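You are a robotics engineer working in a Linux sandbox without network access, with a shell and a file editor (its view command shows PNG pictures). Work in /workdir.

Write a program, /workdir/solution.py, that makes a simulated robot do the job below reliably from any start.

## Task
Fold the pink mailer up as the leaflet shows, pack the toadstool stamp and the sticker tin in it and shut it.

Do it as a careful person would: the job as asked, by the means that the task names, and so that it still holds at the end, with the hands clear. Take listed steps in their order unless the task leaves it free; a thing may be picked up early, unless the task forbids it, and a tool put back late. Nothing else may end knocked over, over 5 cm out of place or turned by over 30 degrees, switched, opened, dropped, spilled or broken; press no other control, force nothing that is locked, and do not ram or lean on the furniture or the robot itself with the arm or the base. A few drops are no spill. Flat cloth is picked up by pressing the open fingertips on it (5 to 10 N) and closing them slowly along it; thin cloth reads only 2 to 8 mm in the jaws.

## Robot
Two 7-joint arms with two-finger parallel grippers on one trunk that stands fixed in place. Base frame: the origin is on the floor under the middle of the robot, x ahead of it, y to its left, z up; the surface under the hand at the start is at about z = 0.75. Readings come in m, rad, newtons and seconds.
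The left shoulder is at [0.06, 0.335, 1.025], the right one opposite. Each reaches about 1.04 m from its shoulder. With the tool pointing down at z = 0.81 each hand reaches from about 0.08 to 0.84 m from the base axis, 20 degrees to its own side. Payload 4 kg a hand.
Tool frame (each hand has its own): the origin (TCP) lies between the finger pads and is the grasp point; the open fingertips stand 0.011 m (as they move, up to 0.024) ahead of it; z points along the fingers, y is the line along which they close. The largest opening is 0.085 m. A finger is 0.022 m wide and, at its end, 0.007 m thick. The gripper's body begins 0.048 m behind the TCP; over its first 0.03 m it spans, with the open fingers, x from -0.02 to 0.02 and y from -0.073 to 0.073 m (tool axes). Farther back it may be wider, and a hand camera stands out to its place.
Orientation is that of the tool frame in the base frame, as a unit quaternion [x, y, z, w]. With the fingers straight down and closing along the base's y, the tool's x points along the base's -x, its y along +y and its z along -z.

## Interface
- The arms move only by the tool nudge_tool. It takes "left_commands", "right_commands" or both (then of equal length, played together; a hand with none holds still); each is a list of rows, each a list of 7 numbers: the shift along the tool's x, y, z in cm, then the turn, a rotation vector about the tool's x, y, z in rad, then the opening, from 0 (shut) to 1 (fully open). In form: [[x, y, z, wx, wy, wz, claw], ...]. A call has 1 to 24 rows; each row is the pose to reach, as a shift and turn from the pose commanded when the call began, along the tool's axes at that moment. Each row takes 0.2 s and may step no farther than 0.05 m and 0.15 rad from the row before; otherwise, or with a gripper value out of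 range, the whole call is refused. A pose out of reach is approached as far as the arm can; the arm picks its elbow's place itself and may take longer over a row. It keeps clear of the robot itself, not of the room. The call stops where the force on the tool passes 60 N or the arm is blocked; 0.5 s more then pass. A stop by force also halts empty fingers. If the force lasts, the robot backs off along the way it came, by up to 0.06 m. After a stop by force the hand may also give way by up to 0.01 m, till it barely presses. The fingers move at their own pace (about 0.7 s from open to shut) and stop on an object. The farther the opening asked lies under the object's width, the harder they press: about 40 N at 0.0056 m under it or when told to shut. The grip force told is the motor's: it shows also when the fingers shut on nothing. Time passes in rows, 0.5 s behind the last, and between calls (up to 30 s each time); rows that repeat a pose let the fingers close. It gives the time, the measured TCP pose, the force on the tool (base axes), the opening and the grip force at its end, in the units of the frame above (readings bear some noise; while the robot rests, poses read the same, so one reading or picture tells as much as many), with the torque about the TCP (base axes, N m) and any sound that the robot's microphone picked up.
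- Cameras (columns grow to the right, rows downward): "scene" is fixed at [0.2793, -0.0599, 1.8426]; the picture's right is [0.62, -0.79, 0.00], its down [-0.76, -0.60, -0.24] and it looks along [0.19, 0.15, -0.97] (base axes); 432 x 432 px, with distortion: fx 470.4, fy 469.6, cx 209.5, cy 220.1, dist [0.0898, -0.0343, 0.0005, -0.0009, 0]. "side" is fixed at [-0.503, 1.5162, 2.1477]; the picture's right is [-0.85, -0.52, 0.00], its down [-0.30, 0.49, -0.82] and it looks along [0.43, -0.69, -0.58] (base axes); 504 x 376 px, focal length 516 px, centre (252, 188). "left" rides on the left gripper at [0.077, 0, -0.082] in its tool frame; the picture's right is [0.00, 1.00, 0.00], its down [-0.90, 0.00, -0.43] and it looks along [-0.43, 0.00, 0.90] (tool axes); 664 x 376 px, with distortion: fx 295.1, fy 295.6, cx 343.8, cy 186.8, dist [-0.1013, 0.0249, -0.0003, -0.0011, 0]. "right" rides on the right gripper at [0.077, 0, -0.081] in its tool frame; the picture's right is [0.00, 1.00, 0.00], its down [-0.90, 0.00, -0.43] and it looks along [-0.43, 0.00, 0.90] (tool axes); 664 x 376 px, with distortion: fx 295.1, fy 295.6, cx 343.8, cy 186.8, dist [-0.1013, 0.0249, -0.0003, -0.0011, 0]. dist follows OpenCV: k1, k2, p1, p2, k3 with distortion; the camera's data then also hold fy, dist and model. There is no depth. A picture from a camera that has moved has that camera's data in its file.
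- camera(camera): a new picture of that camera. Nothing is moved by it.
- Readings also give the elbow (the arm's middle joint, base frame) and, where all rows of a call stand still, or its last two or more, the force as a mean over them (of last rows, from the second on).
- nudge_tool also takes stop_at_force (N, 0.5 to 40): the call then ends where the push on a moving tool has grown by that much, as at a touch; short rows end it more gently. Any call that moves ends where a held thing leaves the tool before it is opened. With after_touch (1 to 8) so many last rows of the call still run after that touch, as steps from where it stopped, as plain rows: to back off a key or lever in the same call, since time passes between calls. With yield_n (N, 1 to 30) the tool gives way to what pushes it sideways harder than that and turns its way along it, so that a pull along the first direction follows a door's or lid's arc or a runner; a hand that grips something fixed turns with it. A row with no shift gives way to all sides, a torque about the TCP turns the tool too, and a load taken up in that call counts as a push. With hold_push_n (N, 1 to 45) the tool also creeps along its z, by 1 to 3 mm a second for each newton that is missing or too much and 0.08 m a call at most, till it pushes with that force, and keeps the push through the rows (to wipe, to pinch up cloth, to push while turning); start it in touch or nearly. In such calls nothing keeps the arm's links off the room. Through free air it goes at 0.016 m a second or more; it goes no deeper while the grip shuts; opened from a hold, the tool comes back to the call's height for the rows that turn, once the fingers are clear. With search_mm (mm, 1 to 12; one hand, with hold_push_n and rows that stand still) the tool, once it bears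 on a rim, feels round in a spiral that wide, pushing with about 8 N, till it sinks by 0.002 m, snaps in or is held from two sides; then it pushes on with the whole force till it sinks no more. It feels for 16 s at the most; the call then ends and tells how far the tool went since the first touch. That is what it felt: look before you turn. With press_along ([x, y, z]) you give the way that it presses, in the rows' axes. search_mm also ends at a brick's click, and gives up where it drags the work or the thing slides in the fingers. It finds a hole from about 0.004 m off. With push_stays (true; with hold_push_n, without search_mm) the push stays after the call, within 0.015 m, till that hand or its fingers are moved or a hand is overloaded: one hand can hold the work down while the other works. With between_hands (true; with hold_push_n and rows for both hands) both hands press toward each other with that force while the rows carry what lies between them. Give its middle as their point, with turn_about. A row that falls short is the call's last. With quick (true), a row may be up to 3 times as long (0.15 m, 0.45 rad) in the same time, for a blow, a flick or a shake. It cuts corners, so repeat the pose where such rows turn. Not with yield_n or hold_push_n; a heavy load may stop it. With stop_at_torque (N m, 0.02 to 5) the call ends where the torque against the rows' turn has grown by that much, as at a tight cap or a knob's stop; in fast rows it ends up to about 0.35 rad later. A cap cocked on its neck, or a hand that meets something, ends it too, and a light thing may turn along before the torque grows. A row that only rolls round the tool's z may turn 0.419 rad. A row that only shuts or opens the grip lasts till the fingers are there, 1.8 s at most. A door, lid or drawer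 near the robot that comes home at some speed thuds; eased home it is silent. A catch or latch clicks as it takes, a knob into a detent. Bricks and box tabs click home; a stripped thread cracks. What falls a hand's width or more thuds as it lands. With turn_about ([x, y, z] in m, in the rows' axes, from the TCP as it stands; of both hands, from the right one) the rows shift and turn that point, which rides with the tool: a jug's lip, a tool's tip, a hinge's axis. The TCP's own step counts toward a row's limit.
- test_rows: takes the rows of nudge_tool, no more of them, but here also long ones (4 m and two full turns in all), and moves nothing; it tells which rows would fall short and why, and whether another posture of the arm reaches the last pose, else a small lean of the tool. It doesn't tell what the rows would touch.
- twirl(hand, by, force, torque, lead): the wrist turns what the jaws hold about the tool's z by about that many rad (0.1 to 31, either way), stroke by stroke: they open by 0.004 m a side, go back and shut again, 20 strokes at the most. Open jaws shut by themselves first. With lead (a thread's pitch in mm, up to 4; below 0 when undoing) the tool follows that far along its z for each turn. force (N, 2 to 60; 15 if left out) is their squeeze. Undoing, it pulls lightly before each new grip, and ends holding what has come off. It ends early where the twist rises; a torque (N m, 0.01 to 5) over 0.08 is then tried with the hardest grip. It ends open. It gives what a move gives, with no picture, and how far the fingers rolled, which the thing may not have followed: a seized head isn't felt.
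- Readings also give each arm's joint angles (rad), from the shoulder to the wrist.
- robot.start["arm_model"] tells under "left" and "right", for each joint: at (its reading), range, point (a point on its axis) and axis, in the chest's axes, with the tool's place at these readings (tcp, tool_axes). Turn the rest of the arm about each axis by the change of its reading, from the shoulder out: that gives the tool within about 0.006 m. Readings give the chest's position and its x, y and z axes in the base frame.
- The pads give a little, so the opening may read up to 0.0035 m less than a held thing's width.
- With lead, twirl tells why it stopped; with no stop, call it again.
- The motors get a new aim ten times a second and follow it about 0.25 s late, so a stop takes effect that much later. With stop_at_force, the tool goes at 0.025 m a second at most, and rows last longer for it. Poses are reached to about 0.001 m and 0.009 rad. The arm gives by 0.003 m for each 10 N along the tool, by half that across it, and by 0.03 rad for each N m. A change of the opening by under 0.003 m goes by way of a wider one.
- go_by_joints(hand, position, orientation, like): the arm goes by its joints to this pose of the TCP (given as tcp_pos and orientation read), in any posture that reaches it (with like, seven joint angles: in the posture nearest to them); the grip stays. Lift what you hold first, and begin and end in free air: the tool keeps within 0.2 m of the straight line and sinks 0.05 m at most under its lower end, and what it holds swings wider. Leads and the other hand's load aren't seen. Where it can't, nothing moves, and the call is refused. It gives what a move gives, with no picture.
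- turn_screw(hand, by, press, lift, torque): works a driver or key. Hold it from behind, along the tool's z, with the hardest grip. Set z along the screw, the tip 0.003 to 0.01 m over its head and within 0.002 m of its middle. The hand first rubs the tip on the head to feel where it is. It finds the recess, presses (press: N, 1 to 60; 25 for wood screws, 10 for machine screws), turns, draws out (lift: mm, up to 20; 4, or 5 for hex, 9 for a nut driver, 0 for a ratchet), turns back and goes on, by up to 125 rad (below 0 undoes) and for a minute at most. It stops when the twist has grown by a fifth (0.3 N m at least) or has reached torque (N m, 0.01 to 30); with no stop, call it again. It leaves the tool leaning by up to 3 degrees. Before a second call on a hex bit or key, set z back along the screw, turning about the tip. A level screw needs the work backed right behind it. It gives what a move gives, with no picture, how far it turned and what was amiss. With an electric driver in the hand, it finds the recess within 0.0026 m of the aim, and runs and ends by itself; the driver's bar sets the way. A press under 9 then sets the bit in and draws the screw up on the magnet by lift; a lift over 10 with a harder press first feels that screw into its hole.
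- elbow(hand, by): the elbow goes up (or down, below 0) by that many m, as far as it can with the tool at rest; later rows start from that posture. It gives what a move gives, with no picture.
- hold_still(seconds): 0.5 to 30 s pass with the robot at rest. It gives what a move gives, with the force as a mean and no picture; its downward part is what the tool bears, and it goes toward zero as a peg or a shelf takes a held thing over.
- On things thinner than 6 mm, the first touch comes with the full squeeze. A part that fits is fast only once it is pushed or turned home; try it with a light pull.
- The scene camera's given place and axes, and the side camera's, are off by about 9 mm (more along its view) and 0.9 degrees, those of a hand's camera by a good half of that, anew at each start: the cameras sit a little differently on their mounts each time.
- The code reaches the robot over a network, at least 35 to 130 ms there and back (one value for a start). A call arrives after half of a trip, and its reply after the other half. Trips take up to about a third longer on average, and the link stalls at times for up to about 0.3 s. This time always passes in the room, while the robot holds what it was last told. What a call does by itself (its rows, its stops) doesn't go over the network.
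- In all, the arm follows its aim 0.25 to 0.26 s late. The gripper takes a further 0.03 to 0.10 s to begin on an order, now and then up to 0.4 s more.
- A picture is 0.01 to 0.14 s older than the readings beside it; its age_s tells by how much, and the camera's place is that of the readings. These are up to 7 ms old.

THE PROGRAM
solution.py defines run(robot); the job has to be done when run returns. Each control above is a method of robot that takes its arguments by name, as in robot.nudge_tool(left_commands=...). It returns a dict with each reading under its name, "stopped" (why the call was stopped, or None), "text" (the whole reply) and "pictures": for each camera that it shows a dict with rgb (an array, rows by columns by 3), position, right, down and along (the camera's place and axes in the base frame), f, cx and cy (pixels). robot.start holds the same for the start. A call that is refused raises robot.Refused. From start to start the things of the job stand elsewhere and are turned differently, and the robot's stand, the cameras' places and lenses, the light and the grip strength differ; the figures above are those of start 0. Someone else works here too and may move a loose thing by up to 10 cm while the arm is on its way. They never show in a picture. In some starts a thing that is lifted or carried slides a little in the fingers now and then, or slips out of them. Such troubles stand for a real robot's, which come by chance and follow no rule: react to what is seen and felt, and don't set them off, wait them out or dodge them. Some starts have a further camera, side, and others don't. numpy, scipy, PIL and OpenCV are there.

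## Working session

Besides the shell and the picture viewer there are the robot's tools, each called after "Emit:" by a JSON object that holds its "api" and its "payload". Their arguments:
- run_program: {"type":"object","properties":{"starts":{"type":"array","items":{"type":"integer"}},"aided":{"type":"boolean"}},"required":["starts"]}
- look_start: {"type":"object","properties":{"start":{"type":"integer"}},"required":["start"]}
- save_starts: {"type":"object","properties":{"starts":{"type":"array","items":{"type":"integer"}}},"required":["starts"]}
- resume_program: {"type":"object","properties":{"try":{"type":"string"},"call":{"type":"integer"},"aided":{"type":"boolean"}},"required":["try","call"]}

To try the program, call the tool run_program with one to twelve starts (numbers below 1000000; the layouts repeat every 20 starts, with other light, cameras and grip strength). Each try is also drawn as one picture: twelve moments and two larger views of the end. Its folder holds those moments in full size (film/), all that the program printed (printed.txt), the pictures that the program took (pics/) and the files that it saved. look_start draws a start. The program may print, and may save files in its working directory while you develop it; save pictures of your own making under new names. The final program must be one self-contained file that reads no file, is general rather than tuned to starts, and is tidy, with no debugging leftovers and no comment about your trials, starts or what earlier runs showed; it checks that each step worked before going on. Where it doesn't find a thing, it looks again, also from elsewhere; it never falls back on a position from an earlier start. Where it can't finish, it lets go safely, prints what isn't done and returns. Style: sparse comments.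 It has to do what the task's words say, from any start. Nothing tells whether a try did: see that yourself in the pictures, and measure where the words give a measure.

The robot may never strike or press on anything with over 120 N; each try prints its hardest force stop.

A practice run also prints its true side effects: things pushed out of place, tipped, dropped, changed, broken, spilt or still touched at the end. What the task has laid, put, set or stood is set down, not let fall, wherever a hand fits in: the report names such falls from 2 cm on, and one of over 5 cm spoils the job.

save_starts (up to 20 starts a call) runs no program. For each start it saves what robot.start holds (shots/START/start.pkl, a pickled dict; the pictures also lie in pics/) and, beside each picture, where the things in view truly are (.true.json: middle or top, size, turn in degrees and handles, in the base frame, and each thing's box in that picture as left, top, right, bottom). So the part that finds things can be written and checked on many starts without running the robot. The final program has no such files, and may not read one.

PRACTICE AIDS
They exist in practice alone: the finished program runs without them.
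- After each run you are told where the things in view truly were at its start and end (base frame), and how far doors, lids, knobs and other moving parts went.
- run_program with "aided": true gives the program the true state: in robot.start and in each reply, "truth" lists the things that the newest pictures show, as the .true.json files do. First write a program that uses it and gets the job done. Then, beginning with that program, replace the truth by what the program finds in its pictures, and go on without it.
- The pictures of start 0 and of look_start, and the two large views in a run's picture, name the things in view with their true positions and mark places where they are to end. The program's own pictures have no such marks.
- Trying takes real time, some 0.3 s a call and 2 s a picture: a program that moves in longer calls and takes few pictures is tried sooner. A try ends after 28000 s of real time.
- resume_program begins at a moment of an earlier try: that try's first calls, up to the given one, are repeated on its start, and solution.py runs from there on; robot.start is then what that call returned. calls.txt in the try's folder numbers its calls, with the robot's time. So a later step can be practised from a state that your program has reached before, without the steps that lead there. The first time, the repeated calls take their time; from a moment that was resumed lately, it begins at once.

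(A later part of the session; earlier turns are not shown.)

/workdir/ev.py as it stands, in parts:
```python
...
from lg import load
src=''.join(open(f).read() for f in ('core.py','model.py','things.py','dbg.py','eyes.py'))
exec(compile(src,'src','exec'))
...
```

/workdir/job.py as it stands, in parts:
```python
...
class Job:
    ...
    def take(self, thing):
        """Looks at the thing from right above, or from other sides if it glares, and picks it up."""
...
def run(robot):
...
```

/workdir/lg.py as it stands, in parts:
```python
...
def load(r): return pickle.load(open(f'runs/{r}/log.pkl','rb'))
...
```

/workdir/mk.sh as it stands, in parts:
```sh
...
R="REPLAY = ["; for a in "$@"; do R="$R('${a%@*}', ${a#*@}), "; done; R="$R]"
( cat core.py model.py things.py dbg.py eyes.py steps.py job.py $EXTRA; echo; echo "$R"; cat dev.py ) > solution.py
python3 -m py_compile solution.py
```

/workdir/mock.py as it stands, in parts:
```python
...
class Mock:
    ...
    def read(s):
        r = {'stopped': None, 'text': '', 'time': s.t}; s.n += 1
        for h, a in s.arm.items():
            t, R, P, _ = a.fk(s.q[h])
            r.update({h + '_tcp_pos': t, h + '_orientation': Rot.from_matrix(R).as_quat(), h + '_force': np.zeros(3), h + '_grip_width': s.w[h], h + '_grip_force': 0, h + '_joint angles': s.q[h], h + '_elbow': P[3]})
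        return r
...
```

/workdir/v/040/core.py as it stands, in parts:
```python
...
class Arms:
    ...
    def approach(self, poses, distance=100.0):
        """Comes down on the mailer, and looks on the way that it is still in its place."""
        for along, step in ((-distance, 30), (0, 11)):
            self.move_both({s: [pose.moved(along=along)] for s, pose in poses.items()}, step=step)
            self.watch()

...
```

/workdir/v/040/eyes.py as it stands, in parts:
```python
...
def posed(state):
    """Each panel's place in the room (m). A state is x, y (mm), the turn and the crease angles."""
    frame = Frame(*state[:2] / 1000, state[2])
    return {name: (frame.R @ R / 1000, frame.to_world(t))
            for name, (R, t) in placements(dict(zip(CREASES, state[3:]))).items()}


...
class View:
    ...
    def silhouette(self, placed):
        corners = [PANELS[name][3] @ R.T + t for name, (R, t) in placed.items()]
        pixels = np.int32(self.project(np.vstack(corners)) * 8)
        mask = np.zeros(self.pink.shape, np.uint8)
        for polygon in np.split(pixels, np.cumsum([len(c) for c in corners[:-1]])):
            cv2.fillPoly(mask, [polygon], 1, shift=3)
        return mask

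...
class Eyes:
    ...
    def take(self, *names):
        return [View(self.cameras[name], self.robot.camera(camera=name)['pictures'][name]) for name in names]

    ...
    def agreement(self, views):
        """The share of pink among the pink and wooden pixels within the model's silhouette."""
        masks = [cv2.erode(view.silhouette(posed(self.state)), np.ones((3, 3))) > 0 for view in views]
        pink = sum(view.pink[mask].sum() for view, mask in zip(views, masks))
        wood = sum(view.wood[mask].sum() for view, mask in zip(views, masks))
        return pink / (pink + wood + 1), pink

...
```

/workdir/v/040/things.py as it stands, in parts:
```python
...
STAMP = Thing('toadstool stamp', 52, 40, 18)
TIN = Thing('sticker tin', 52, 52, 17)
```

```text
truly, at the end (base frame, m): pink mailer middle [0.524, 0.073, 0.751], turned -87.0 degrees; toadstool stamp middle [0.52, 0.118, 0.762], turned -175.0 degrees; pink mailer inside top [0.528, 0.074, 0.753], turned -87.0 degrees; sticker tin middle [0.521, 0.055, 0.761], turned -132.0 degrees; pink mailer right wall top middle [0.529, -0.012, 0.811], turned to 81.3 degrees (shut 90.0, open 0.0); pink mailer left wall top middle [0.519, 0.158, 0.811], turned to 81.8 degrees (shut 90.0, open 0.0); pink mailer right lid wing middle [0.528, -0.003, 0.791], turned to 90.1 degrees (shut 90.0, open 0.0); pink mailer left lid wing middle [0.519, 0.15, 0.791], turned to 90.7 degrees (shut 90.0, open 0.0); pink mailer right outer wall middle [0.529, -0.015, 0.781], turned to 89.6 degrees (shut 90.0, open 0.0); pink mailer left outer wall middle [0.519, 0.162, 0.781], turned to 89.6 degrees (shut 90.0, open 0.0); pink mailer left back ear middle [0.549, 0.16, 0.779], turned to 89.5 degrees (shut 90.0, open 0.0); pink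 mailer right inner wall middle [0.529, -0.008, 0.783], turned to 97.9 degrees (shut 90.0, open 0.0); pink mailer left inner wall middle [0.52, 0.155, 0.782], turned to 97.5 degrees (shut 90.0, open 0.0); pink mailer right front ear middle [0.497, -0.013, 0.781], turned to 89.5 degrees (shut 90.0, open 0.0); pink mailer right back ear middle [0.558, -0.01, 0.779], turned to 89.5 degrees (shut 90.0, open 0.0); pink mailer left front ear middle [0.488, 0.157, 0.781], turned to 89.5 degrees (shut 90.0, open 0.0)
truly, parts that move: pink mailer left front ear turns from 90 (shut) to 0 (open) degrees: -0 at the start, -39.6 to 172 on the way, 89.5 at the end; pink mailer left inner wall turns from 90 (shut) to 0 (open) degrees: 0 at the start, 0 to 109.4 on the way, 97.5 at the end; pink mailer left wall top turns from 90 (shut) to 0 (open) degrees: 0 at the start, -0.9 to 99 on the way, 81.8 at the end; pink mailer left outer wall turns from 90 (shut) to 0 (open) degrees: -0 at the start, -0.1 to 90.4 on the way, 89.6 at the end; pink mailer front wall turns from 90 (shut) to 0 (open) degrees: 0 at the start, 0 to 153.2 on the way, 86.6 at the end; pink mailer left back ear turns from 90 (shut) to 0 (open) degrees: 0 at the start, -36 to 165.3 on the way, 89.5 at the end; pink mailer right inner wall turns from 90 (shut) to 0 (open) degrees: 0 at the start, 0 to 109.1 on the way, 97.9 at the end; pink mailer right wall top turns from 90 (shut) to 0 (open) degrees: 0 at the start, -0.8 to 99.4 on the way, 81.3 at the end
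21.4 193.5] F [-0.8 -0.7  0.4] 522,75 3 t0 bw=90 fw=87 llw=91 lwt=81 l=-1 rbe=90 rfe=90 riw=99 rlw=90 row=90 rwt=81 tf=1
[385] SEEN 521,74 3 wall-=88 wall+=88 ear+-=91 ear++=82 wing+=90 outer+=88 top+=87 inner+=100 ear--=95 ear-+=79 wing-=90 outer-=88 top-=88 inner-=99 0.999
[385] > crease the tuck flap
[391] wall 9.7 l [ 84.8 -19.4  31.7] F [0.8 0.3 3.1] 523,74 3 t0 bw=90 fw=87 lbe=90 lfe=90 liw=99 llw=91 low=90 lwt=82 rfe=89 riw=98 rwt=81
[393] tuck 2.7 r [ 14.2  59.6 186.4] F [0.3 0.1 0.4] 523,74 3 t0 bw=90 fw=87 lbe=90 lfe=90 liw=99 llw=91 low=90 lwt=82 l=-1 rlw=90 rwt=81
[394] 84 r [ 12.7  47.7 167.3] F [ 2.3 -1.6  2. ] 525,74 4 t0 bw=88 fw=87 lbe=90 lfe=90 liw=99 llw=91 low=90 lwt=82 l=-4 rlw=90 rwt=81 tf=87
[402] SEEN 522,73 3 wall-=88 wall+=86 tuck=44 ear+-=90 ear++=81 wing+=89 outer+=89 top+=87 inner+=100 ear--=95 ear-+=78 wing-=89 outer-=87 top-=88 inner-=98 1.000
[402] > shut the lid
[410] held l [95.2 -7.8 59. ] F [ 0.4 -2.4 25.9] 524,74 3 t0 bw=88 fw=87 lbe=90 lfe=90 liw=98 llw=91 low=90 lwt=82 l=-1 rlw=90 rwt=81 tf=44
[411] stays l [95.  -7.7 58.9] F [ 3.2 -3.5 31.2] 524,74 3 t0 bw=88 fw=87 lbe=90 lfe=90 liw=98 llw=91 low=90 lwt=82 l=-1 rlw=90 rwt=81 tf=44
[413]   STOP stopped in row 13 (right hand): the held thing left the tool; the commanded pose is now the measured one
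[414] in r [-24.1  10.8 144.7] F [-1.4 -0.1  3.4] 524,74 3 t0 bw=91 fw=87 lbe=90 lfe=90 liw=98 llw=91 low=90 lwt=82 l=17 rlw=90 rwt=81 tf=101
[415]   STOP stopped in row 13 (right hand): the held thing left the tool; the commanded pose is now the measured one
[416] in r [-24.4 -34.6  82.1] F [-1.5 -3.4  1.6] 524,74 3 t0 fw=87 lbe=90 lfe=90 liw=98 llw=91 low=90 lwt=82 l=70 rfe=90 rlw=90 rwt=81 tf=101
[417] let r [-24.1 -50.6  71.5] F [-0.1  0.   0.1] 524,74 3 t0 fw=87 lbe=90 lfe=90 liw=98 llw=91 low=90 lwt=82 l=70 rfe=90 rlw=90 rwt=81 tf=101
[418] home r [-24.3 -56.2  62. ] F [ 0.  -0.7  1.8] 524,74 3 t0 fw=87 lbe=90 lfe=90 liw=98 llw=91 low=90 lwt=82 l=87 rfe=89 rlw=90 rwt=81 tf=92
[419] square r [-23.7 -17.   65.9] F [ 0.1 -2.9  0.1] 524,73 3 t0 bw=91 fw=87 lbe=90 lfe=90 liw=98 llw=91 low=90 lwt=82 l=87 rlw=90 rwt=81 tf=92
[420] off r [-23.2 -88.3 169.9] F [ 0.1 -0.2  0.4] 524,73 3 t0 bw=91 fw=87 lbe=90 lfe=90 liw=98 llw=91 low=90 lwt=82 l=87 rlw=90 rwt=81 tf=92
[428] SEEN 523,72 3 wall-=86 wall+=89 lid=85 tuck=98 ear+-=90 ear++=82 wing+=91 outer+=89 top+=87 inner+=100 ear--=95 ear-+=77 wing-=90 outer-=87 top-=89 inner-=98 1.000
[428] The mailer is folded, packed and shut.

start 75: the program ran to its end; ended at 739 s after 387 calls; force stops 0; side effects: none; picture: runs/040_start75/film.png
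truly, at the start (base frame, m): pink mailer middle [0.447, 0.014, 0.751], turned -44.0 degrees; toadstool stamp middle [0.471, 0.405, 0.759], turned -132.0 degrees; pink mailer inside top [0.449, 0.017, 0.753], turned -44.0 degrees; sticker tin middle [0.444, -0.412, 0.758], turned -4.0 degrees; pink mailer left lid wing middle [0.491, 0.201, 0.751], turned to 0.0 degrees (shut 90.0, open 0.0); pink mailer tuck flap middle [0.615, 0.188, 0.751], turned to -0.0 degrees (shut 90.0, open 0.0); pink mailer lid middle [0.561, 0.132, 0.751], turned to -0.0 degrees (shut 90.0, open 0.0); pink mailer left back ear middle [0.426, 0.148, 0.751], turned to 0.0 degrees (shut 90.0, open 0.0); pink mailer right front ear middle [0.468, -0.12, 0.751], turned to -0.0 degrees (shut 90.0, open 0.0); pink mailer back wall middle [0.505, 0.074, 0.751], turned to -0.0 degrees (shut 90.0, open 0.0); pink mailer front wall middle [0.389, -0.045, 0.751], turned to 0.0 degrees (shut 90.0, open 0.0); pink mailer left wall top middle [0.338, 0.119, 0.751], turned to 0.0 degrees (shut 90.0, open 0.0); pink mailer left outer wall middle [0.362, 0.097, 0.751], turned to -0.0 degrees (shut 90.0, open 0.0); pink mailer left inner wall middle [0.315, 0.142, 0.751], turned to 0.0 degrees (shut 90.0, open 0.0); pink mailer right outer wall middle [0.531, -0.068, 0.751], turned to -0.0 degrees (shut 90.0, open 0.0); pink mailer right wall top middle [0.555, -0.091, 0.751], turned to 0.0 degrees (shut 90.0, open 0.0)
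truly, at the end (base frame, m): pink mailer middle [0.528, 0.073, 0.751], turned -86.0 degrees; pink mailer inside top [0.532, 0.073, 0.753], turned -86.0 degrees; sticker tin middle [0.531, 0.055, 0.761], turned 61.0 degrees; pink mailer right wall top middle [0.534, -0.012, 0.811], turned to 81.0 degrees (shut 90.0, open 0.0); pink mailer left wall top middle [0.522, 0.158, 0.811], turned to 81.4 degrees (shut 90.0, open 0.0); pink mailer right outer wall middle [0.534, -0.016, 0.781], turned to 89.6 degrees (shut 90.0, open 0.0); pink mailer right lid wing middle [0.533, -0.004, 0.788], turned to 90.7 degrees (shut 90.0, open 0.0); pink mailer left outer wall middle [0.522, 0.161, 0.781], turned to 89.6 degrees (shut 90.0, open 0.0); pink mailer left lid wing middle [0.523, 0.149, 0.789], turned to 90.8 degrees (shut 90.0, open 0.0); pink mailer right inner wall middle [0.534, -0.008, 0.783], turned to 98.2 degrees (shut 90.0, open 0.0); pink mailer right front ear middle [0.502, -0.014, 0.781], turned to 89.4 degrees (shut 90.0, open 0.0); pink mailer left back ear middle [0.552, 0.16, 0.779], turned to 89.5 degrees (shut 90.0, open 0.0); pink mailer left inner wall middle [0.523, 0.154, 0.783], turned to 97.9 degrees (shut 90.0, open 0.0); pink mailer right back ear middle [0.563, -0.01, 0.779], turned to 89.5 degrees (shut 90.0, open 0.0); pink mailer left front ear middle [0.491, 0.155, 0.781], turned to 89.5 degrees (shut 90.0, open 0.0); pink mailer lid middle [0.528, 0.073, 0.81], turned to 89.2 degrees (shut 90.0, open 0.0)
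truly, parts that move: pink mailer left lid wing turns from 90 (shut) to 0 (open) degrees: 0 at the start, 0 to 172 on the way, 90.8 at the end; pink mailer tuck flap turns from 90 (shut) to 0 (open) degrees: -0 at the start, -0 to 105.6 on the way, 90.2 at the end; pink mailer lid turns from 90 (shut) to 0 (open) degrees: -0 at the start, -6.4 to 89.2 on the way, 89.2 at the end; pink mailer left back ear turns from 90 (shut) to 0 (open) degrees: 0 at the start, -31.7 to 166.5 on the way, 89.5 at the end; pink mailer right front ear turns from 90 (shut) to 0 (open) degrees: -0 at the start, -40.3 to 169.5 on the way, 89.4 at the end; pink mailer back wall turns from 90 (shut) to 0 (open) degrees: -0 at the start, -0 to 150.4 on the way, 91.3 at the end; pink mailer front wall turns from 90 (shut) to 0 (open) degrees: 0 at the start, 0 to 153.2 on the way, 86.4 at the end; pink mailer left wall top turns from 90 (shut) to 0 (open) degrees: 0 at the start, -0.9 to 99 on the way, 81.4 at the end
-1.7 -0.6] 530,71 3 t0 fw=87 lbe=90 llw=172 lwt=81 l=-6 rbe=90 rfe=90 riw=100 rlw=91 row=90 rwt=81
[338] off l [130.2  22.8 194.5] F [ 0.1 -1.2 -0.6] 527,73 4 t0 bw=89 fw=87 llw=91 lwt=81 l=-1 rbe=90 rfe=90 riw=100 rlw=91 row=90 rwt=81
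[344] SEEN 527,73 4 wall-=88 wall+=88 ear+-=91 ear++=83 wing+=89 outer+=89 top+=85 inner+=100 ear--=92 ear-+=78 wing-=89 outer-=87 top-=87 inner-=98 0.999
[344] > crease the tuck flap
[350] wall 9.6 l [ 84.8 -19.8  32. ] F [ 0.3 -0.7  4.1] 528,73 4 t0 bw=89 fw=87 lbe=90 lfe=90 liw=99 llw=91 low=90 lwt=81 rfe=89 riw=98 rwt=81
[352] tuck 2.4 r [ 12.9  60.1 186.2] F [-0.5 -0.3  0.8] 528,73 4 t0 bw=89 fw=87 lbe=90 lfe=90 liw=99 llw=91 low=90 lwt=81 l=-2 rlw=91 rwt=81
[353] 84 r [ 12.2  48.9 166.3] F [ 0.5 -2.   0.8] 529,73 4 t0 bw=87 fw=87 lbe=90 lfe=90 liw=99 llw=91 low=90 lwt=81 l=-5 rlw=91 rwt=81 tf=90
[361] SEEN 528,73 4 wall-=88 wall+=85 tuck=46 ear+-=91 ear++=82 wing+=89 outer+=89 top+=86 inner+=100 ear--=92 ear-+=78 wing-=90 outer-=87 top-=88 inner-=98 1.000
[361] > shut the lid
[369] held l [94.2 -7.1 58.9] F [ 0.3 -1.9 25.8] 528,73 4 t0 bw=87 fw=87 lbe=90 lfe=90 liw=98 llw=91 low=90 lwt=81 l=-1 rlw=91 rwt=81 tf=45
[370] stays l [94.  -7.  58.8] F [ 2.4 -3.3 31.2] 528,73 4 t0 bw=87 fw=87 lbe=90 lfe=90 liw=98 llw=91 low=90 lwt=81 l=-1 rlw=91 rwt=81 tf=45
[372] in r [-23.8  13.1 146.1] F [-2.9  1.   1.2] 528,73 4 t0 bw=90 fw=87 lbe=90 lfe=90 liw=98 llw=91 low=90 lwt=81 l=15 rlw=91 rwt=81 tf=104
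[373]   STOP stopped in row 13 (right hand): the held thing left the tool; the commanded pose is now the measured one
[374] in r [-24.1 -34.7  81.4] F [-1.3 -2.3  3.5] 528,73 4 t0 fw=87 lbe=90 lfe=90 liw=98 llw=91 low=90 lwt=81 l=69 rfe=90 rlw=91 rwt=81 tf=105
[375] let r [-23.1 -51.5  70.3] F [0.8 2.4 2.3] 528,73 4 t0 fw=86 lbe=90 lfe=90 liw=98 llw=91 low=90 lwt=81 l=69 rfe=90 rlw=91 rwt=81 tf=101
[376] home r [-23.5 -58.9  60.1] F [-0.5 -0.8  2.1] 528,73 4 t0 fw=86 lbe=90 lfe=90 liw=98 llw=91 low=90 lwt=81 l=89 rfe=89 rlw=91 rwt=81 tf=90
[377] square r [-23.4 -18.7  63.5] F [-0.5 -2.7  0.8] 528,73 4 t0 bw=91 fw=86 lbe=90 lfe=90 liw=98 llw=91 low=90 lwt=81 l=89 rlw=91 rwt=81 tf=90
[378] off r [-21.7 -89.  169.4] F [-0.6  1.  -0.3] 528,73 4 t0 bw=91 fw=86 lbe=90 lfe=90 liw=98 llw=91 low=90 lwt=81 l=89 rlw=91 rwt=81 tf=90
[387] SEEN 529,73 4 wall-=88 wall+=89 lid=83 tuck=87 ear+-=92 ear++=82 wing+=90 outer+=90 top+=85 inner+=100 ear--=92 ear-+=77 wing-=91 outer-=87 top-=88 inner-=98 0.999
[387] The mailer is folded, packed and shut.

start 76: the program ran to its end; ended at 770 s after 419 calls; force stops 0; side effects: none; picture: runs/040_start76/film.png
truly, at the start (base frame, m): pink mailer middle [0.397, -0.089, 0.751], turned -88.0 degrees; toadstool stamp middle [0.614, 0.308, 0.759], turned 92.0 degrees; pink mailer inside top [0.401, -0.089, 0.753], turned -88.0 degrees; sticker tin middle [0.503, -0.273, 0.758], turned -180.0 degrees; pink mailer right back ear middle [0.483, -0.194, 0.751], turned to 0.0 degrees (shut 90.0, open 0.0); pink mailer right wall top middle [0.403, -0.24, 0.751], turned to 0.0 degrees (shut 90.0, open 0.0); pink mailer right inner wall middle [0.405, -0.272, 0.751], turned to 0.0 degrees (shut 90.0, open 0.0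); pink mailer right outer wall middle [0.402, -0.207, 0.751], turned to -0.0 degrees (shut 90.0, open 0.0); pink mailer right lid wing middle [0.566, -0.181, 0.751], turned to 0.0 degrees (shut 90.0, open 0.0); pink mailer left inner wall middle [0.389, 0.094, 0.751], turned to 0.0 degrees (shut 90.0, open 0.0); pink mailer back wall middle [0.48, -0.086, 0.751], turned to -0.0 degrees (shut 90.0, open 0.0); pink mailer left wall top middle [0.391, 0.062, 0.751], turned to 0.0 degrees (shut 90.0, open 0.0); pink mailer right front ear middle [0.32, -0.201, 0.751], turned to -0.0 degrees (shut 90.0, open 0.0); pink mailer lid middle [0.561, -0.082, 0.751], turned to -0.0 degrees (shut 90.0, open 0.0); pink mailer left outer wall middle [0.392, 0.029, 0.751], turned to -0.0 degrees (shut 90.0, open 0.0); pink mailer left back ear middle [0.474, 0.023, 0.751], turned to 0.0 degrees (shut 90.0, open 0.0)
truly, at the end (base frame, m): pink mailer middle [0.534, 0.072, 0.751], turned -86.0 degrees; toadstool stamp middle [0.533, 0.117, 0.762], turned 5.0 degrees; pink mailer inside top [0.538, 0.072, 0.753], turned -86.0 degrees; sticker tin middle [0.532, 0.055, 0.761], turned -114.0 degrees; pink mailer right wall top middle [0.54, -0.013, 0.811], turned to 81.5 degrees (shut 90.0, open 0.0); pink mailer left wall top middle [0.527, 0.157, 0.811], turned to 81.4 degrees (shut 90.0, open 0.0); pink mailer right outer wall middle [0.54, -0.017, 0.781], turned to 89.6 degrees (shut 90.0, open 0.0); pink mailer right lid wing middle [0.539, -0.005, 0.789], turned to 90.8 degrees (shut 90.0, open 0.0); pink mailer right inner wall middle [0.54, -0.009, 0.783], turned to 97.7 degrees (shut 90.0, open 0.0); pink mailer left outer wall middle [0.527, 0.16, 0.781], turned to 89.6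 degrees (shut 90.0, open 0.0); pink mailer right front ear middle [0.508, -0.016, 0.781], turned to 89.5 degrees (shut 90.0, open 0.0); pink mailer left lid wing middle [0.528, 0.148, 0.789], turned to 90.9 degrees (shut 90.0, open 0.0); pink mailer left back ear middle [0.556, 0.159, 0.779], turned to 89.5 degrees (shut 90.0, open 0.0); pink mailer right back ear middle [0.569, -0.011, 0.779], turned to 89.5 degrees (shut 90.0, open 0.0); pink mailer left inner wall middle [0.527, 0.153, 0.783], turned to 97.8 degrees (shut 90.0, open 0.0); pink mailer left front ear middle [0.496, 0.154, 0.781], turned to 89.5 degrees (shut 90.0, open 0.0)
truly, parts that move: pink mailer right back ear turns from 90 (shut) to 0 (open) degrees: 0 at the start, -35.3 to 168.3 on the way, 89.5 at the end; pink mailer right wall top turns from 90 (shut) to 0 (open) degrees: 0 at the start, -0.8 to 99.1 on the way, 81.5 at the end; pink mailer right inner wall turns from 90 (shut) to 0 (open) degrees: 0 at the start, 0 to 109.6 on the way, 97.7 at the end; pink mailer right outer wall turns from 90 (shut) to 0 (open) degrees: -0 at the start, -0.1 to 90.4 on the way, 89.6 at the end; pink mailer right lid wing turns from 90 (shut) to 0 (open) degrees: 0 at the start, 0 to 172 on the way, 90.8 at the end; pink mailer left inner wall turns from 90 (shut) to 0 (open) degrees: 0 at the start, 0 to 109.6 on the way, 97.8 at the end; pink mailer back wall turns from 90 (shut) to 0 (open) degrees: -0 at the start, -0 to 151.3 on the way, 91.3 at the end; pink mailer left wall top turns from 90 (shut) to 0 (open) degrees: 0 at the start, -0.8 to 99.1 on the way, 81.4 at the end
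 4 t0 bw=90 fw=87 lfe=90 liw=98 lwt=81 l=-1 rbe=90 rfe=90 riw=99 rlw=91 row=90 rwt=82
[370] swung l [ 40.5  44.9 100.9] F [ 0.9 -1.8 -0.6] 534,72 4 t0 fw=87 lbe=90 llw=172 lwt=81 l=-6 rbe=90 rfe=90 riw=99 rlw=91 row=90 rwt=81
[371] off l [129.9  21.4 193.8] F [-0.4 -0.2  0.5] 533,73 4 t0 bw=90 fw=87 llw=91 lwt=81 l=-1 rbe=90 rfe=90 riw=99 rlw=91 row=90 rwt=81
[377] SEEN 533,73 4 wall-=88 wall+=88 ear+-=86 ear++=84 wing+=90 outer+=88 top+=91 inner+=95 ear--=94 ear-+=92 wing-=90 outer-=88 top-=88 inner-=98 0.999
[377] > crease the tuck flap
[383] wall 9.8 l [ 84.6 -19.6  31. ] F [ 0.2 -0.8  3. ] 534,72 4 t0 bw=90 fw=87 lbe=90 lfe=90 liw=99 llw=91 low=90 lwt=81 l=-1 rfe=89 riw=98 rwt=81
[385] tuck 3.0 r [ 11.7  60.3 184.2] F [ 0.4 -0.4 -0.1] 534,72 5 t0 bw=90 fw=87 lbe=90 lfe=90 liw=99 llw=91 low=90 lwt=81 l=-3 rlw=91 rwt=82
[386] 84 r [ 11.8  48.6 166.6] F [ 1.1 -2.2  1.1] 534,72 4 t0 bw=88 fw=87 lbe=90 lfe=90 liw=99 llw=91 low=90 lwt=81 l=-5 rlw=91 rwt=82 tf=88
[395] SEEN 533,72 4 wall-=88 wall+=86 tuck=44 ear+-=86 ear++=83 wing+=90 outer+=88 top+=91 inner+=95 ear--=93 ear-+=92 wing-=90 outer-=88 top-=88 inner-=97 0.999
[395] > shut the lid
[404] held l [94.3 -7.7 59.3] F [ 0.4 -0.6 27. ] 533,72 4 t0 bw=88 fw=87 lbe=90 lfe=90 liw=98 llw=91 low=90 lwt=81 rlw=91 rwt=82 tf=44
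[405] stays l [93.5 -7.9 59.2] F [ 1.2 -1.9 30.7] 533,72 4 t0 bw=88 fw=87 lbe=90 lfe=90 liw=98 llw=91 low=90 lwt=81 rlw=91 rwt=82 tf=44
[407] in r [-24.2  12.2 145.3] F [-0.5  0.7  2. ] 533,72 4 t0 bw=91 fw=87 lbe=90 lfe=90 liw=98 llw=91 low=90 lwt=81 l=13 rlw=91 rwt=82 tf=104
[408] in r [-25.3 -35.1  80.5] F [-2.7 -2.2  2.7] 534,72 4 t0 fw=87 lbe=90 lfe=90 liw=98 llw=91 low=90 lwt=81 l=69 rfe=90 rlw=91 rwt=82 tf=104
[409] let r [-24.8 -53.5  69.8] F [1.7 1.9 2.4] 534,72 4 t0 fw=87 lbe=90 lfe=90 liw=98 llw=91 low=90 lwt=81 l=70 rfe=90 rlw=91 rwt=82 tf=101
[410] home r [-24.2 -59.3  59.8] F [ 0.1 -0.7  1.1] 534,72 4 t0 fw=87 lbe=90 lfe=90 liw=98 llw=91 low=90 lwt=81 l=89 rfe=90 rlw=91 rwt=82 tf=90
[411] square r [-24.5 -18.3  62.8] F [ 0.7 -2.7  0.4] 534,72 4 t0 bw=91 fw=87 lbe=90 lfe=90 liw=98 llw=91 low=90 lwt=81 l=89 rlw=91 rwt=82 tf=90
[412] off r [-23.6 -88.4 170.1] F [-0.7 -0.5 -0.9] 534,72 4 t0 bw=91 fw=87 lbe=90 lfe=90 liw=98 llw=91 low=90 lwt=81 l=89 rlw=91 rwt=82 tf=90
[419] SEEN 534,71 4 wall-=87 wall+=89 lid=84 tuck=88 ear+-=85 ear++=84 wing+=92 outer+=88 top+=91 inner+=94 ear--=93 ear-+=92 wing-=90 outer-=88 top-=88 inner-=97 1.000
[419] The mailer is folded, packed and shut.
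```

```bash
cd /workdir
./summ.sh 040; cat > /tmp/e.py <<'E'
import pickle,sys
exec(open('core.py').read()); exec(open('model.py').read()); exec(open('things.py').read()); exec(open('eyes.py').read()); exec(open('steps.py').read()); exec(open('job.py').read())
def note(a): pass
def rep(*a): pass
def show(j): pass
class Done(Exception): pass
class R:
    class Refused(Exception): pass
    def __init__(s,run):
        d=pickle.load(open(f'runs/{run}/log.pkl','rb')); s.start=d['start']; s.log=d['log']; s.i=0
    def __getattr__(s,n):
        def f(**k):
            if s.i>=len(s.log) or s.log[s.i][0]!=n: raise Done
            s.i+=1; r=s.log[s.i-1][2]
            if isinstance(r,str): raise s.Refused(r)
            return r
        return f
out=[]
def mm(self):
    v=self.take('scene'); sh,c=self.agreement(v)
    rec.append((r.i,round(sh,3),int(c)))
    if sh<0.985:
        im=r.log[r.i-1][2]['pictures']['scene']['rgb'].copy(); m=v[0].silhouette(posed(self.state))>0
        ys,xs=np.nonzero(m); y,x=int(ys.mean()),int(xs.mean())
        b=im.copy(); b[m&v[0].wood]=(0,0,255); b[m&v[0].pink]=(255,0,255)
        out.append(cv2.resize(np.hstack([im[y-60:y+60,x-60:x+60],b[y-60:y+60,x-60:x+60]]),None,fx=2.5,fy=2.5,interpolation=0))
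    return sh<0.97 and c>300
Eyes.mailer_moved=mm
print0=print; print=lambda *a,**k:None
for name in sys.argv[1:]:
    rec=[]; r=R(name); STAMP.place=TIN.place=None
    try: run(r)
    except Done: pass
    print0(name,r.i,[x for x in rec if x[1]<0.995],len(rec))
if out: cv2.imwrite('v/a.png',np.vstack(out[:4])[...,::-1])
E
time python3 /tmp/e.py 040_start66
```

```text
== runs/040_start61 149
[410] The mailer is folded, packed and shut.
== runs/040_start65 146
[250]   STOP stopped in row 4 (right hand): the held thing left the tool; the commanded pose is now the measured one
[390]   STOP stopped in row 13 (right hand): the held thing left the tool; the commanded pose is now the measured one
[404] The mailer is folded, packed and shut.
== runs/040_start66 123
[242]   STOP stopped in row 8 (right hand): the held thing left the tool; the commanded pose is now the measured one
[298] trouble when trying to make room for the tin: the mailer has been moved
[305] trouble when trying to make room for the tin: the mailer has been moved
[312] trouble when trying to make room for the tin: the mailer has been moved
[317] Stopped: could not make room for the tin. Not done: pack the stamp and the tin, shut the lid.
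      3 make room for the tin
== runs/040_start69 153
[274]   STOP stopped in row 4 (left hand): the held thing left the tool; the commanded pose is now the measured one
[319]   STOP stopped in row 21 (right hand): the held thing left the tool; the commanded pose is now the measured one
[319] trouble when trying to pack the tin: stopped in row 21 (right hand): the held thing left the tool; the commanded pose is now the measured one
[414] The mailer is folded, packed and shut.
      2 pack the tin
== runs/040_start73 149
[418] The mailer is folded, packed and shut.
== runs/040_start74 155
[413]   STOP stopped in row 13 (right hand): the held thing left the tool; the commanded pose is now the measured one
[415]   STOP stopped in row 13 (right hand): the held thing left the tool; the commanded pose is now the measured one
[428] The mailer is folded, packed and shut.
== runs/040_start75 143
[373]   STOP stopped in row 13 (right hand): the held thing left the tool; the commanded pose is now the measured one
[387] The mailer is folded, packed and shut.
== runs/040_start76 154
[419] The mailer is folded, packed and shut.
040_start66 317 [(298, np.float64(0.885), 1533), (305, np.float64(0.909), 1564), (312, np.float64(0.897), 1590)] 27
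real	0m44.704s
user	0m52.159s
sys	0m0.399s
```

View /workdir/v/a.png

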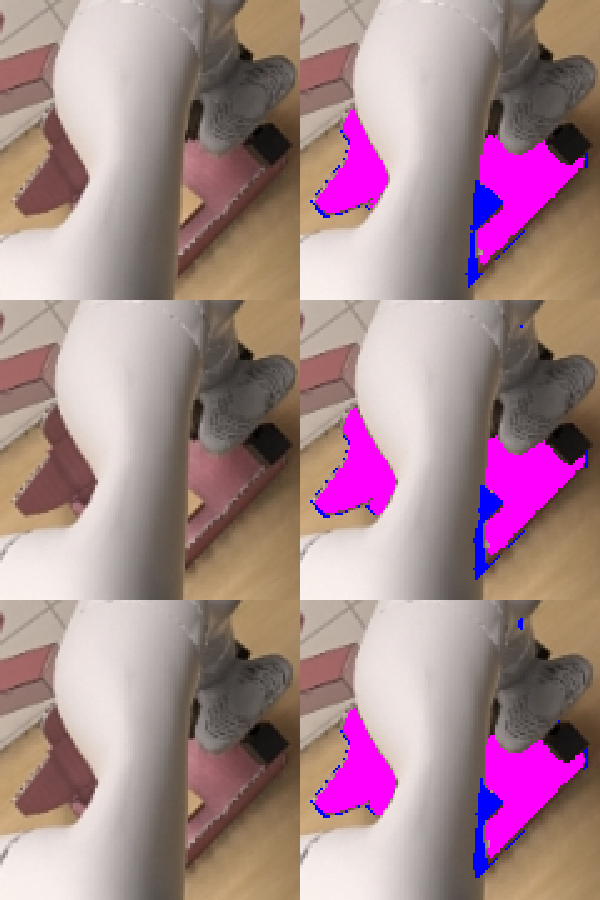

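```bash
cd /workdir && ls && wc -l core.py model.py things.py dbg.py eyes.py steps.py job.py dev.py && cat mk.sh && cat eyes.py
```

```text
__pycache__
cl.py
coll.py
core.py
cstat.py
cstat_lib.py
dbg.py
dev.py
earopt.py
earsearch.py
ev.py
ev2.py
ev3.py
ev4.py
exp.py
eyes.py
fold.py
geo.py
ik.py
job.py
lg.py
lib0.py
mjob.py
mk.sh
mock.py
model.py
mshort.sh
mtest.py
mtest2.py
pics
pr.sh
runs
shots
showlooks.py
shut.py
solution.py
start0
steps.py
summ.sh
t1.py
t10.py
t2.py
t3.py
t4.py
t5.py
t6.py
t7.py
t8.py
t9.py
tab.py
teyes.py
th.py
things.py
tools.py
top.py
v
  254 core.py
   55 model.py
   11 things.py
   35 dbg.py
  317 eyes.py
  447 steps.py
  222 job.py
   43 dev.py
 1384 total
#!/bin/bash
# usage: mk.sh [try@call ...]   (EXTRA=file appends a test driver)
cd /workdir
R="REPLAY = ["; for a in "$@"; do R="$R('${a%@*}', ${a#*@}), "; done; R="$R]"
( cat core.py model.py things.py dbg.py eyes.py steps.py job.py $EXTRA; echo; echo "$R"; cat dev.py ) > solution.py
python3 -m py_compile solution.py


CREASES = [name for name in PANELS if name != 'base']


def rim(outline, spacing=7.0):
    """Points along a panel's outline, and the outward normal at each."""
    points, normals = [], []
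    following = np.roll(outline, -1, axis=0)
    sense = np.sign(np.cross(outline, following)[:, 2].sum())
    for a, b in zip(outline, following):
        length = np.linalg.norm(b - a)
        n = int(length / spacing)
        points += [a + (b - a) * (i + 0.5) / n for i in range(n)]
        normals += [np.cross(b - a, W) * sense / length] * n
    return np.reshape(points, (-1, 3)), np.reshape(normals, (-1, 3))


RIMS = {name: rim(panel[3]) for name, panel in PANELS.items()}


def posed(state):
    """Each panel's place in the room (m). A state is x, y (mm), the turn and the crease angles."""
    frame = Frame(*state[:2] / 1000, state[2])
    return {name: (frame.R @ R / 1000, frame.to_world(t))
            for name, (R, t) in placements(dict(zip(CREASES, state[3:]))).items()}


def sample(image, pixels):
    pixels = np.float32(pixels).reshape(len(pixels), -1, 2)
    return cv2.remap(np.float32(image), pixels, None, cv2.INTER_LINEAR)


class Camera:
    def __init__(self):
        self.wood = None
        self.shift, self.tilt = np.zeros(3), np.zeros(3)


class View:
    """A picture, with its colours taken relative to the table's."""

    def __init__(self, camera, picture):
        self.camera = camera
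        self.position = vec(*picture['position'])
        self.axes = np.array([picture[key] for key in ('right', 'down', 'along')])
        self.focal = vec(picture['f'], picture.get('fy', picture['f']))
        self.centre = vec(picture['cx'], picture['cy'])
        self.lens = vec(*picture.get('dist', np.zeros(5)))
        rgb = cv2.GaussianBlur(np.float32(picture['rgb']), (0, 0), 0.7) + 2
        if camera.wood is None:
            camera.wood = self.table_colour(rgb)
        red, green, blue = cv2.split(rgb / camera.wood)
        warm, cool = np.log(red / green), np.log(blue / green)
        self.cool = cool
        self.glow = red - green + 0.45 * (blue - green)
        self.rosy = (warm + 0.45 * cool) * (red > 45)
        self.pink = (self.rosy > 0.15) & (cool > 0.15)
        self.wood = self.without_things((abs(self.rosy) < 0.18) & (cool < 0.13) & (green > 40))
        self.teal = (self.rosy < -0.16) & (warm < -0.24)
        self.votes = np.float32(self.pink) - self.wood

    def table_colour(self, rgb):
        grid = np.mgrid[0.33:0.66:0.01, -0.5:0.5:0.01, TABLE:1].reshape(3, -1).T
        colours = sample(rgb, self.project(grid))[:, 0]
        colours = colours[(colours[:, 1] > 50) & (colours[:, 0] < 252)]
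        if len(colours) < 50:
            raise Failed('a camera does not show the table')
        colours /= colours[:, 1:2]
        return np.median(colours[colours[:, 2] < np.percentile(colours[:, 2], 10) + 0.07], axis=0)

    def without_things(self, mask):
        """The mask less its patches that are no larger than the wooden stamp."""
        _, labels, boxes, _ = cv2.connectedComponentsWithStats(np.uint8(mask), connectivity=4)
        return mask & (boxes[labels, cv2.CC_STAT_AREA] > (0.07 * self.focal[0] / (self.position[2] - TABLE)) ** 2)

    def project(self, points):
        c = (points - self.position) @ self.axes.T
        c = c + np.cross(self.camera.tilt, c) + self.camera.shift
        x, y = c[:, :2].T / np.maximum(c[:, 2], 0.03)
        k1, k2, p1, p2, _ = self.lens
        r = np.minimum(x * x + y * y, 2.5)
        k = 1 + k1 * r + k2 * r * r + 2 * (p1 * y + p2 * x)
        return np.c_[x * k + p2 * r, y * k + p1 * r] * self.focal + self.centre

    def on_level(self, pixels, z):
        rays = cv2.undistortPoints(((pixels - self.centre) / self.focal)[:, None], np.eye(3), self.lens)[:, 0]
        rays = np.c_[rays, np.ones(len(rays))]
        rays = (rays - np.cross(self.camera.tilt, rays)) @ self.axes
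        eye = self.position - self.camera.shift @ self.axes
        return eye + rays * (z - eye[2]) / np.minimum(rays[:, 2:], -0.05)

    def silhouette(self, placed):
        corners = [PANELS[name][3] @ R.T + t for name, (R, t) in placed.items()]
        pixels = np.int32(self.project(np.vstack(corners)) * 8)
        mask = np.zeros(self.pink.shape, np.uint8)
        for polygon in np.split(pixels, np.cumsum([len(c) for c in corners[:-1]])):
            cv2.fillPoly(mask, [polygon], 1, shift=3)
        return mask

    def edges(self, placed, reach):
        """Pairs points of the model's outline with the nearest border between pink and wood."""
        found, mask = {}, self.silhouette(placed)
        offsets = np.arange(-reach - 1, reach + 1.1, 0.5)
        for name, (R, t) in placed.items():
            points, normals = RIMS[name]
            sight = (self.position - t) @ R * 1e6 - points
            facing = sight[:, 2] / np.linalg.norm(sight, axis=1)
            points = points + np.outer(np.sign(facing), W) * CARD / 2
            at, out, side = (self.project((points + d) @ R.T + t) for d in (0, normals, np.cross(W, normals)))
            across = (side - at)[:, ::-1] * (1, -1)
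            across *= np.sign(np.sum(across * (out - at), axis=1))[:, None]
            across /= np.linalg.norm(across, axis=1)[:, None] + 1e-9
            profile = sample(self.glow, at[:, None] + across[:, None] * offsets[:, None])
            fall = profile[:, :-2] - profile[:, 2:]
            rows, i = np.arange(len(at)), np.argmax(fall[:, 1:-1], axis=1) + 1
            a, b, c = (fall[rows, i + k] for k in (-1, 0, 1))
            border = at + across * (offsets[i + 1] + (c - a) / (4 * np.maximum(2 * b - a - c, 1e-3)))[:, None]
            good = ((abs(facing) > 0.12) & (b >= a) & (b >= c) & (b > 5) & (sample(mask, at + 4 * across)[:, 0] == 0)
                    & (sample(self.pink, border - 2 * across)[:, 0] > 0.5)
                    & (sample(self.wood, border + 4 * across)[:, 0] > 0.5))
            found[name] = points[good], across[good], border[good]
        _, across, border = (np.vstack(part) for part in zip(*found.values()))

        def misses(placed):
            points = np.vstack([found[name][0] @ R.T + t for name, (R, t) in placed.items()])
            return np.sum((self.project(points) - border) * across, axis=1)
        return misses

    def cut_edges(self):
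        """The card's cut edges, where they show as pale lines on the pink."""
        lines = cv2.morphologyEx(self.glow, cv2.MORPH_BLACKHAT, np.ones((7, 7)))
        return cv2.GaussianBlur(np.clip(lines - 4, 0, 20), (0, 0), 1.5)

    def patches(self, mask, z):
        """The pixels and the moments (mm) of each small patch, taken to lie at that height."""
        count, labels, boxes, _ = cv2.connectedComponentsWithStats(np.uint8(mask))
        for i in range(1, count):
            if 20 < boxes[i, cv2.CC_STAT_AREA] < 12000:
                hull = cv2.convexHull(cv2.findNonZero(np.uint8(labels == i)))[:, 0]
                yield labels == i, cv2.moments(np.float32(self.on_level(hull, z)[:, :2] * 1000))

    def tins(self):
        for patch, m in self.patches(self.teal, TABLE + TIN.height / 2000):
            if 1600 < m['m00'] < 4500:
                yield patch.sum(), Frame(*vec(m['m10'], m['m01']) / m['m00'] / 1000)

    def stamps(self):
        """The toadstool's red cap is a half disc that lies along the stamp, just off its middle."""
        for patch, m in self.patches(self.rosy > 0.2, TABLE + STAMP.height / 1000):
            if not 140 < m['m00'] < 400 or self.glow[patch].mean() < 25 or self.cool[patch].mean() > 0.29:
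                continue
            spreads, axes = np.linalg.eigh(np.array([[m['mu20'], m['mu11']], [m['mu11'], m['mu02']]]) / m['m00'])
            if 6 < spreads[0] < 20 and 21 < spreads[1] < 58:
                x, y = axes[:, 0]
                skew = m['mu30'] * x ** 3 + 3 * m['mu21'] * x * x * y + 3 * m['mu12'] * x * y * y + m['mu03'] * y ** 3
                middle = vec(m['m10'], m['m01']) / m['m00'] - axes[:, 0] * np.sign(skew) * 5
                yield self.glow[patch].sum(), Frame(*middle / 1000, np.degrees(np.arctan2(x, -y)))


class Eyes:
    def __init__(self, robot):
        self.robot = robot
        self.cameras = {name: Camera() for name in ('scene', *NAME.values())}
        self.state = np.zeros(3 + len(CREASES))
        self.views = []

    @property
    def frame(self):
        return Frame(*self.state[:2] / 1000, (self.state[2] + 180) % 360 - 180)

    @property
    def angles(self):
        return dict(zip(CREASES, self.state[3:]))

    def take(self, *names):
        return [View(self.cameras[name], self.robot.camera(camera=name)['pictures'][name]) for name in names]

    def look(self):
        self.views = self.take(*self.cameras)

    def cover(self, state):
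        """Pink pixels less wooden ones within the model's silhouette."""
        placed = posed(state)
        return sum(float(np.vdot(view.votes, np.float32(view.silhouette(placed)))) for view in self.views)

    def agreement(self, views):
        """The share of pink among the pink and wooden pixels within the model's silhouette."""
        masks = [cv2.erode(view.silhouette(posed(self.state)), np.ones((3, 3))) > 0 for view in views]
        pink = sum(view.pink[mask].sum() for view, mask in zip(views, masks))
        wood = sum(view.wood[mask].sum() for view, mask in zip(views, masks))
        return pink / (pink + wood + 1), pink

    def climb(self, state, steps):
        """Slides and turns the model while that covers more pink."""
        best = self.cover(state)
        moves = np.eye(len(state))[:3] * vec(1, 1, 0.4)[:, None]
        for step in steps:
            for _ in range(12):
                before = best
                for move in (*moves, *-moves):
                    score = self.cover(state + step * move)
                    if score > best:
                        best, state = score, state + step * move
                if best == before:
                    break
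        return state

    def search(self, state):
        """Tries the model all round the pink that lies on the table."""
        points = np.vstack([view.on_level(np.argwhere(view.pink)[::11, ::-1], TABLE) for view in self.views])
        points = points[(points[:, 0] < 0.72) & (points[:, 0] > 0.15) & (abs(points[:, 1]) < 0.45)]
        if len(points) < 100:
            return state
        middle = Frame(*np.median(points, axis=0)[:2])
        guesses = [np.r_[(middle.origin - Frame(0, 0, turn).R @ (0, 0.05, 0))[:2] * 1000, turn, state[3:]]
                   for turn in range(-180, 180, 15)]
        guesses = [self.climb(guess, (24, 12)) for guess in sorted(guesses, key=self.cover)[-5:]]
        return self.climb(max(guesses, key=self.cover), (6, 3))

    def scan(self, name, angles, score):
        trials = np.tile(self.state, (len(angles), 1))
        trials[:, 3 + CREASES.index(name)] = angles
        self.state = max(trials, key=score)

    def trace(self, name):
        """Reads a flap's angle off its cut edges, where it stands in front of other pink."""
        lines = [view.cut_edges() for view in self.views]

        def score(state):
            R, t = posed(state)[name]
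            points = RIMS[name][0] @ R.T + t
            return sum(sample(line, view.project(points)).sum() for line, view in zip(lines, self.views))
        self.scan(name, np.arange(20, 131, 2), score)

    def refine(self, spread):
        """Fits the model's outline to the borders in the pictures."""
        prior = self.state
        for reach in (8, 4, 2):
            edges = [view.edges(posed(self.state), reach) for view in self.views]

            def misses(state):
                placed = posed(state)
                return np.concatenate([softened(edge(placed), reach / 3) for edge in edges] + [(state - prior) / spread])
            self.state = solve(misses, self.state)

    def find_blank(self):
        self.state = self.search(self.state)
        return self.agreement(self.views)[0] > 0.85

    def calibrate(self, views):
        """Fits the flat blank's place and the errors of the cameras' mounts to views from several sides."""
        cameras = list(self.cameras.values())

        def apply(x):
            self.state[:3] = x[:3]
            for camera, error in zip(cameras, x[3:].reshape(-1, 6)):
                camera.shift, camera.tilt = error[:3] * 0.008, error[3:] * 0.012
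            return posed(self.state)

        x = np.r_[self.state[:3], np.zeros(6 * len(cameras))]
        for reach in (16, 12, 8, 4, 2):
            edges = [view.edges(apply(x), reach) for view in views]

            def misses(x):
                placed = apply(x)
                return np.concatenate([softened(edge(placed), reach / 3) for edge in edges] + [x[3:]])
            x = solve(misses, x)
        apply(x)
        return self.agreement(views)[0] > 0.99

    def follow(self, near, expected):
        """Finds the mailer's place and its creases' angles anew; `expected` tells which may have changed."""
        before = self.state
        prior = np.r_[near.origin[:2] * 1000, near.turn, [expected.get(*item) for item in self.angles.items()]]
        for free, lost in ((expected, False), (expected, True), (CREASES, False)):
            self.state = self.search(prior) if lost else prior
            for steps in ((16, 8, 4), (4, 2)):
                self.state = self.climb(self.state, steps)
                for name in free:
                    self.scan(name, np.arange(-20, 111, 5),
                              lambda state: self.cover(state) - 3 * abs(state - prior)[3:].sum())
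            self.refine(np.r_[50, 50, 20, [15 if name in free else 4 if abs(angle) > 8 else 1
                                           for name, angle in self.angles.items()]])
            share, count = self.agreement(self.views)
            if share > 0.985 and count > 8000:
                for name in expected:
                    if name[0] == 'ear' and self.angles[name] > 20:
                        self.trace(name)
                return True
        self.state = before
        return False

    def spot(self, thing, views):
        """Places the thing where the views show it best, and tells if they show it."""
        seen = [(quality, place) for view in views for quality, place in (view.tins() if thing.round else view.stamps())
                if 0.2 < place.origin[0] < 0.73 and abs(place.origin[1]) < 0.62]
        if seen:
            thing.place = max(seen, key=lambda item: item[0])[1]
        return bool(seen)

    def mailer_moved(self):
        share, count = self.agreement(self.take('scene'))
        return share < 0.97 and count > 300


def softened(misses, scale):
    """Residuals whose squares grow slowly beyond the scale."""
    return np.sign(misses) * np.sqrt(np.log1p((misses / scale) ** 2)) * 0.4


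def solve(misses, x):
    for _ in range(3):
        now = misses(x)
        J = np.array([(misses(x + d) - now) / 0.01 for d in np.eye(len(x)) * 0.01]).T
        x = x - np.linalg.lstsq(J, now, rcond=None)[0]
    return x
```

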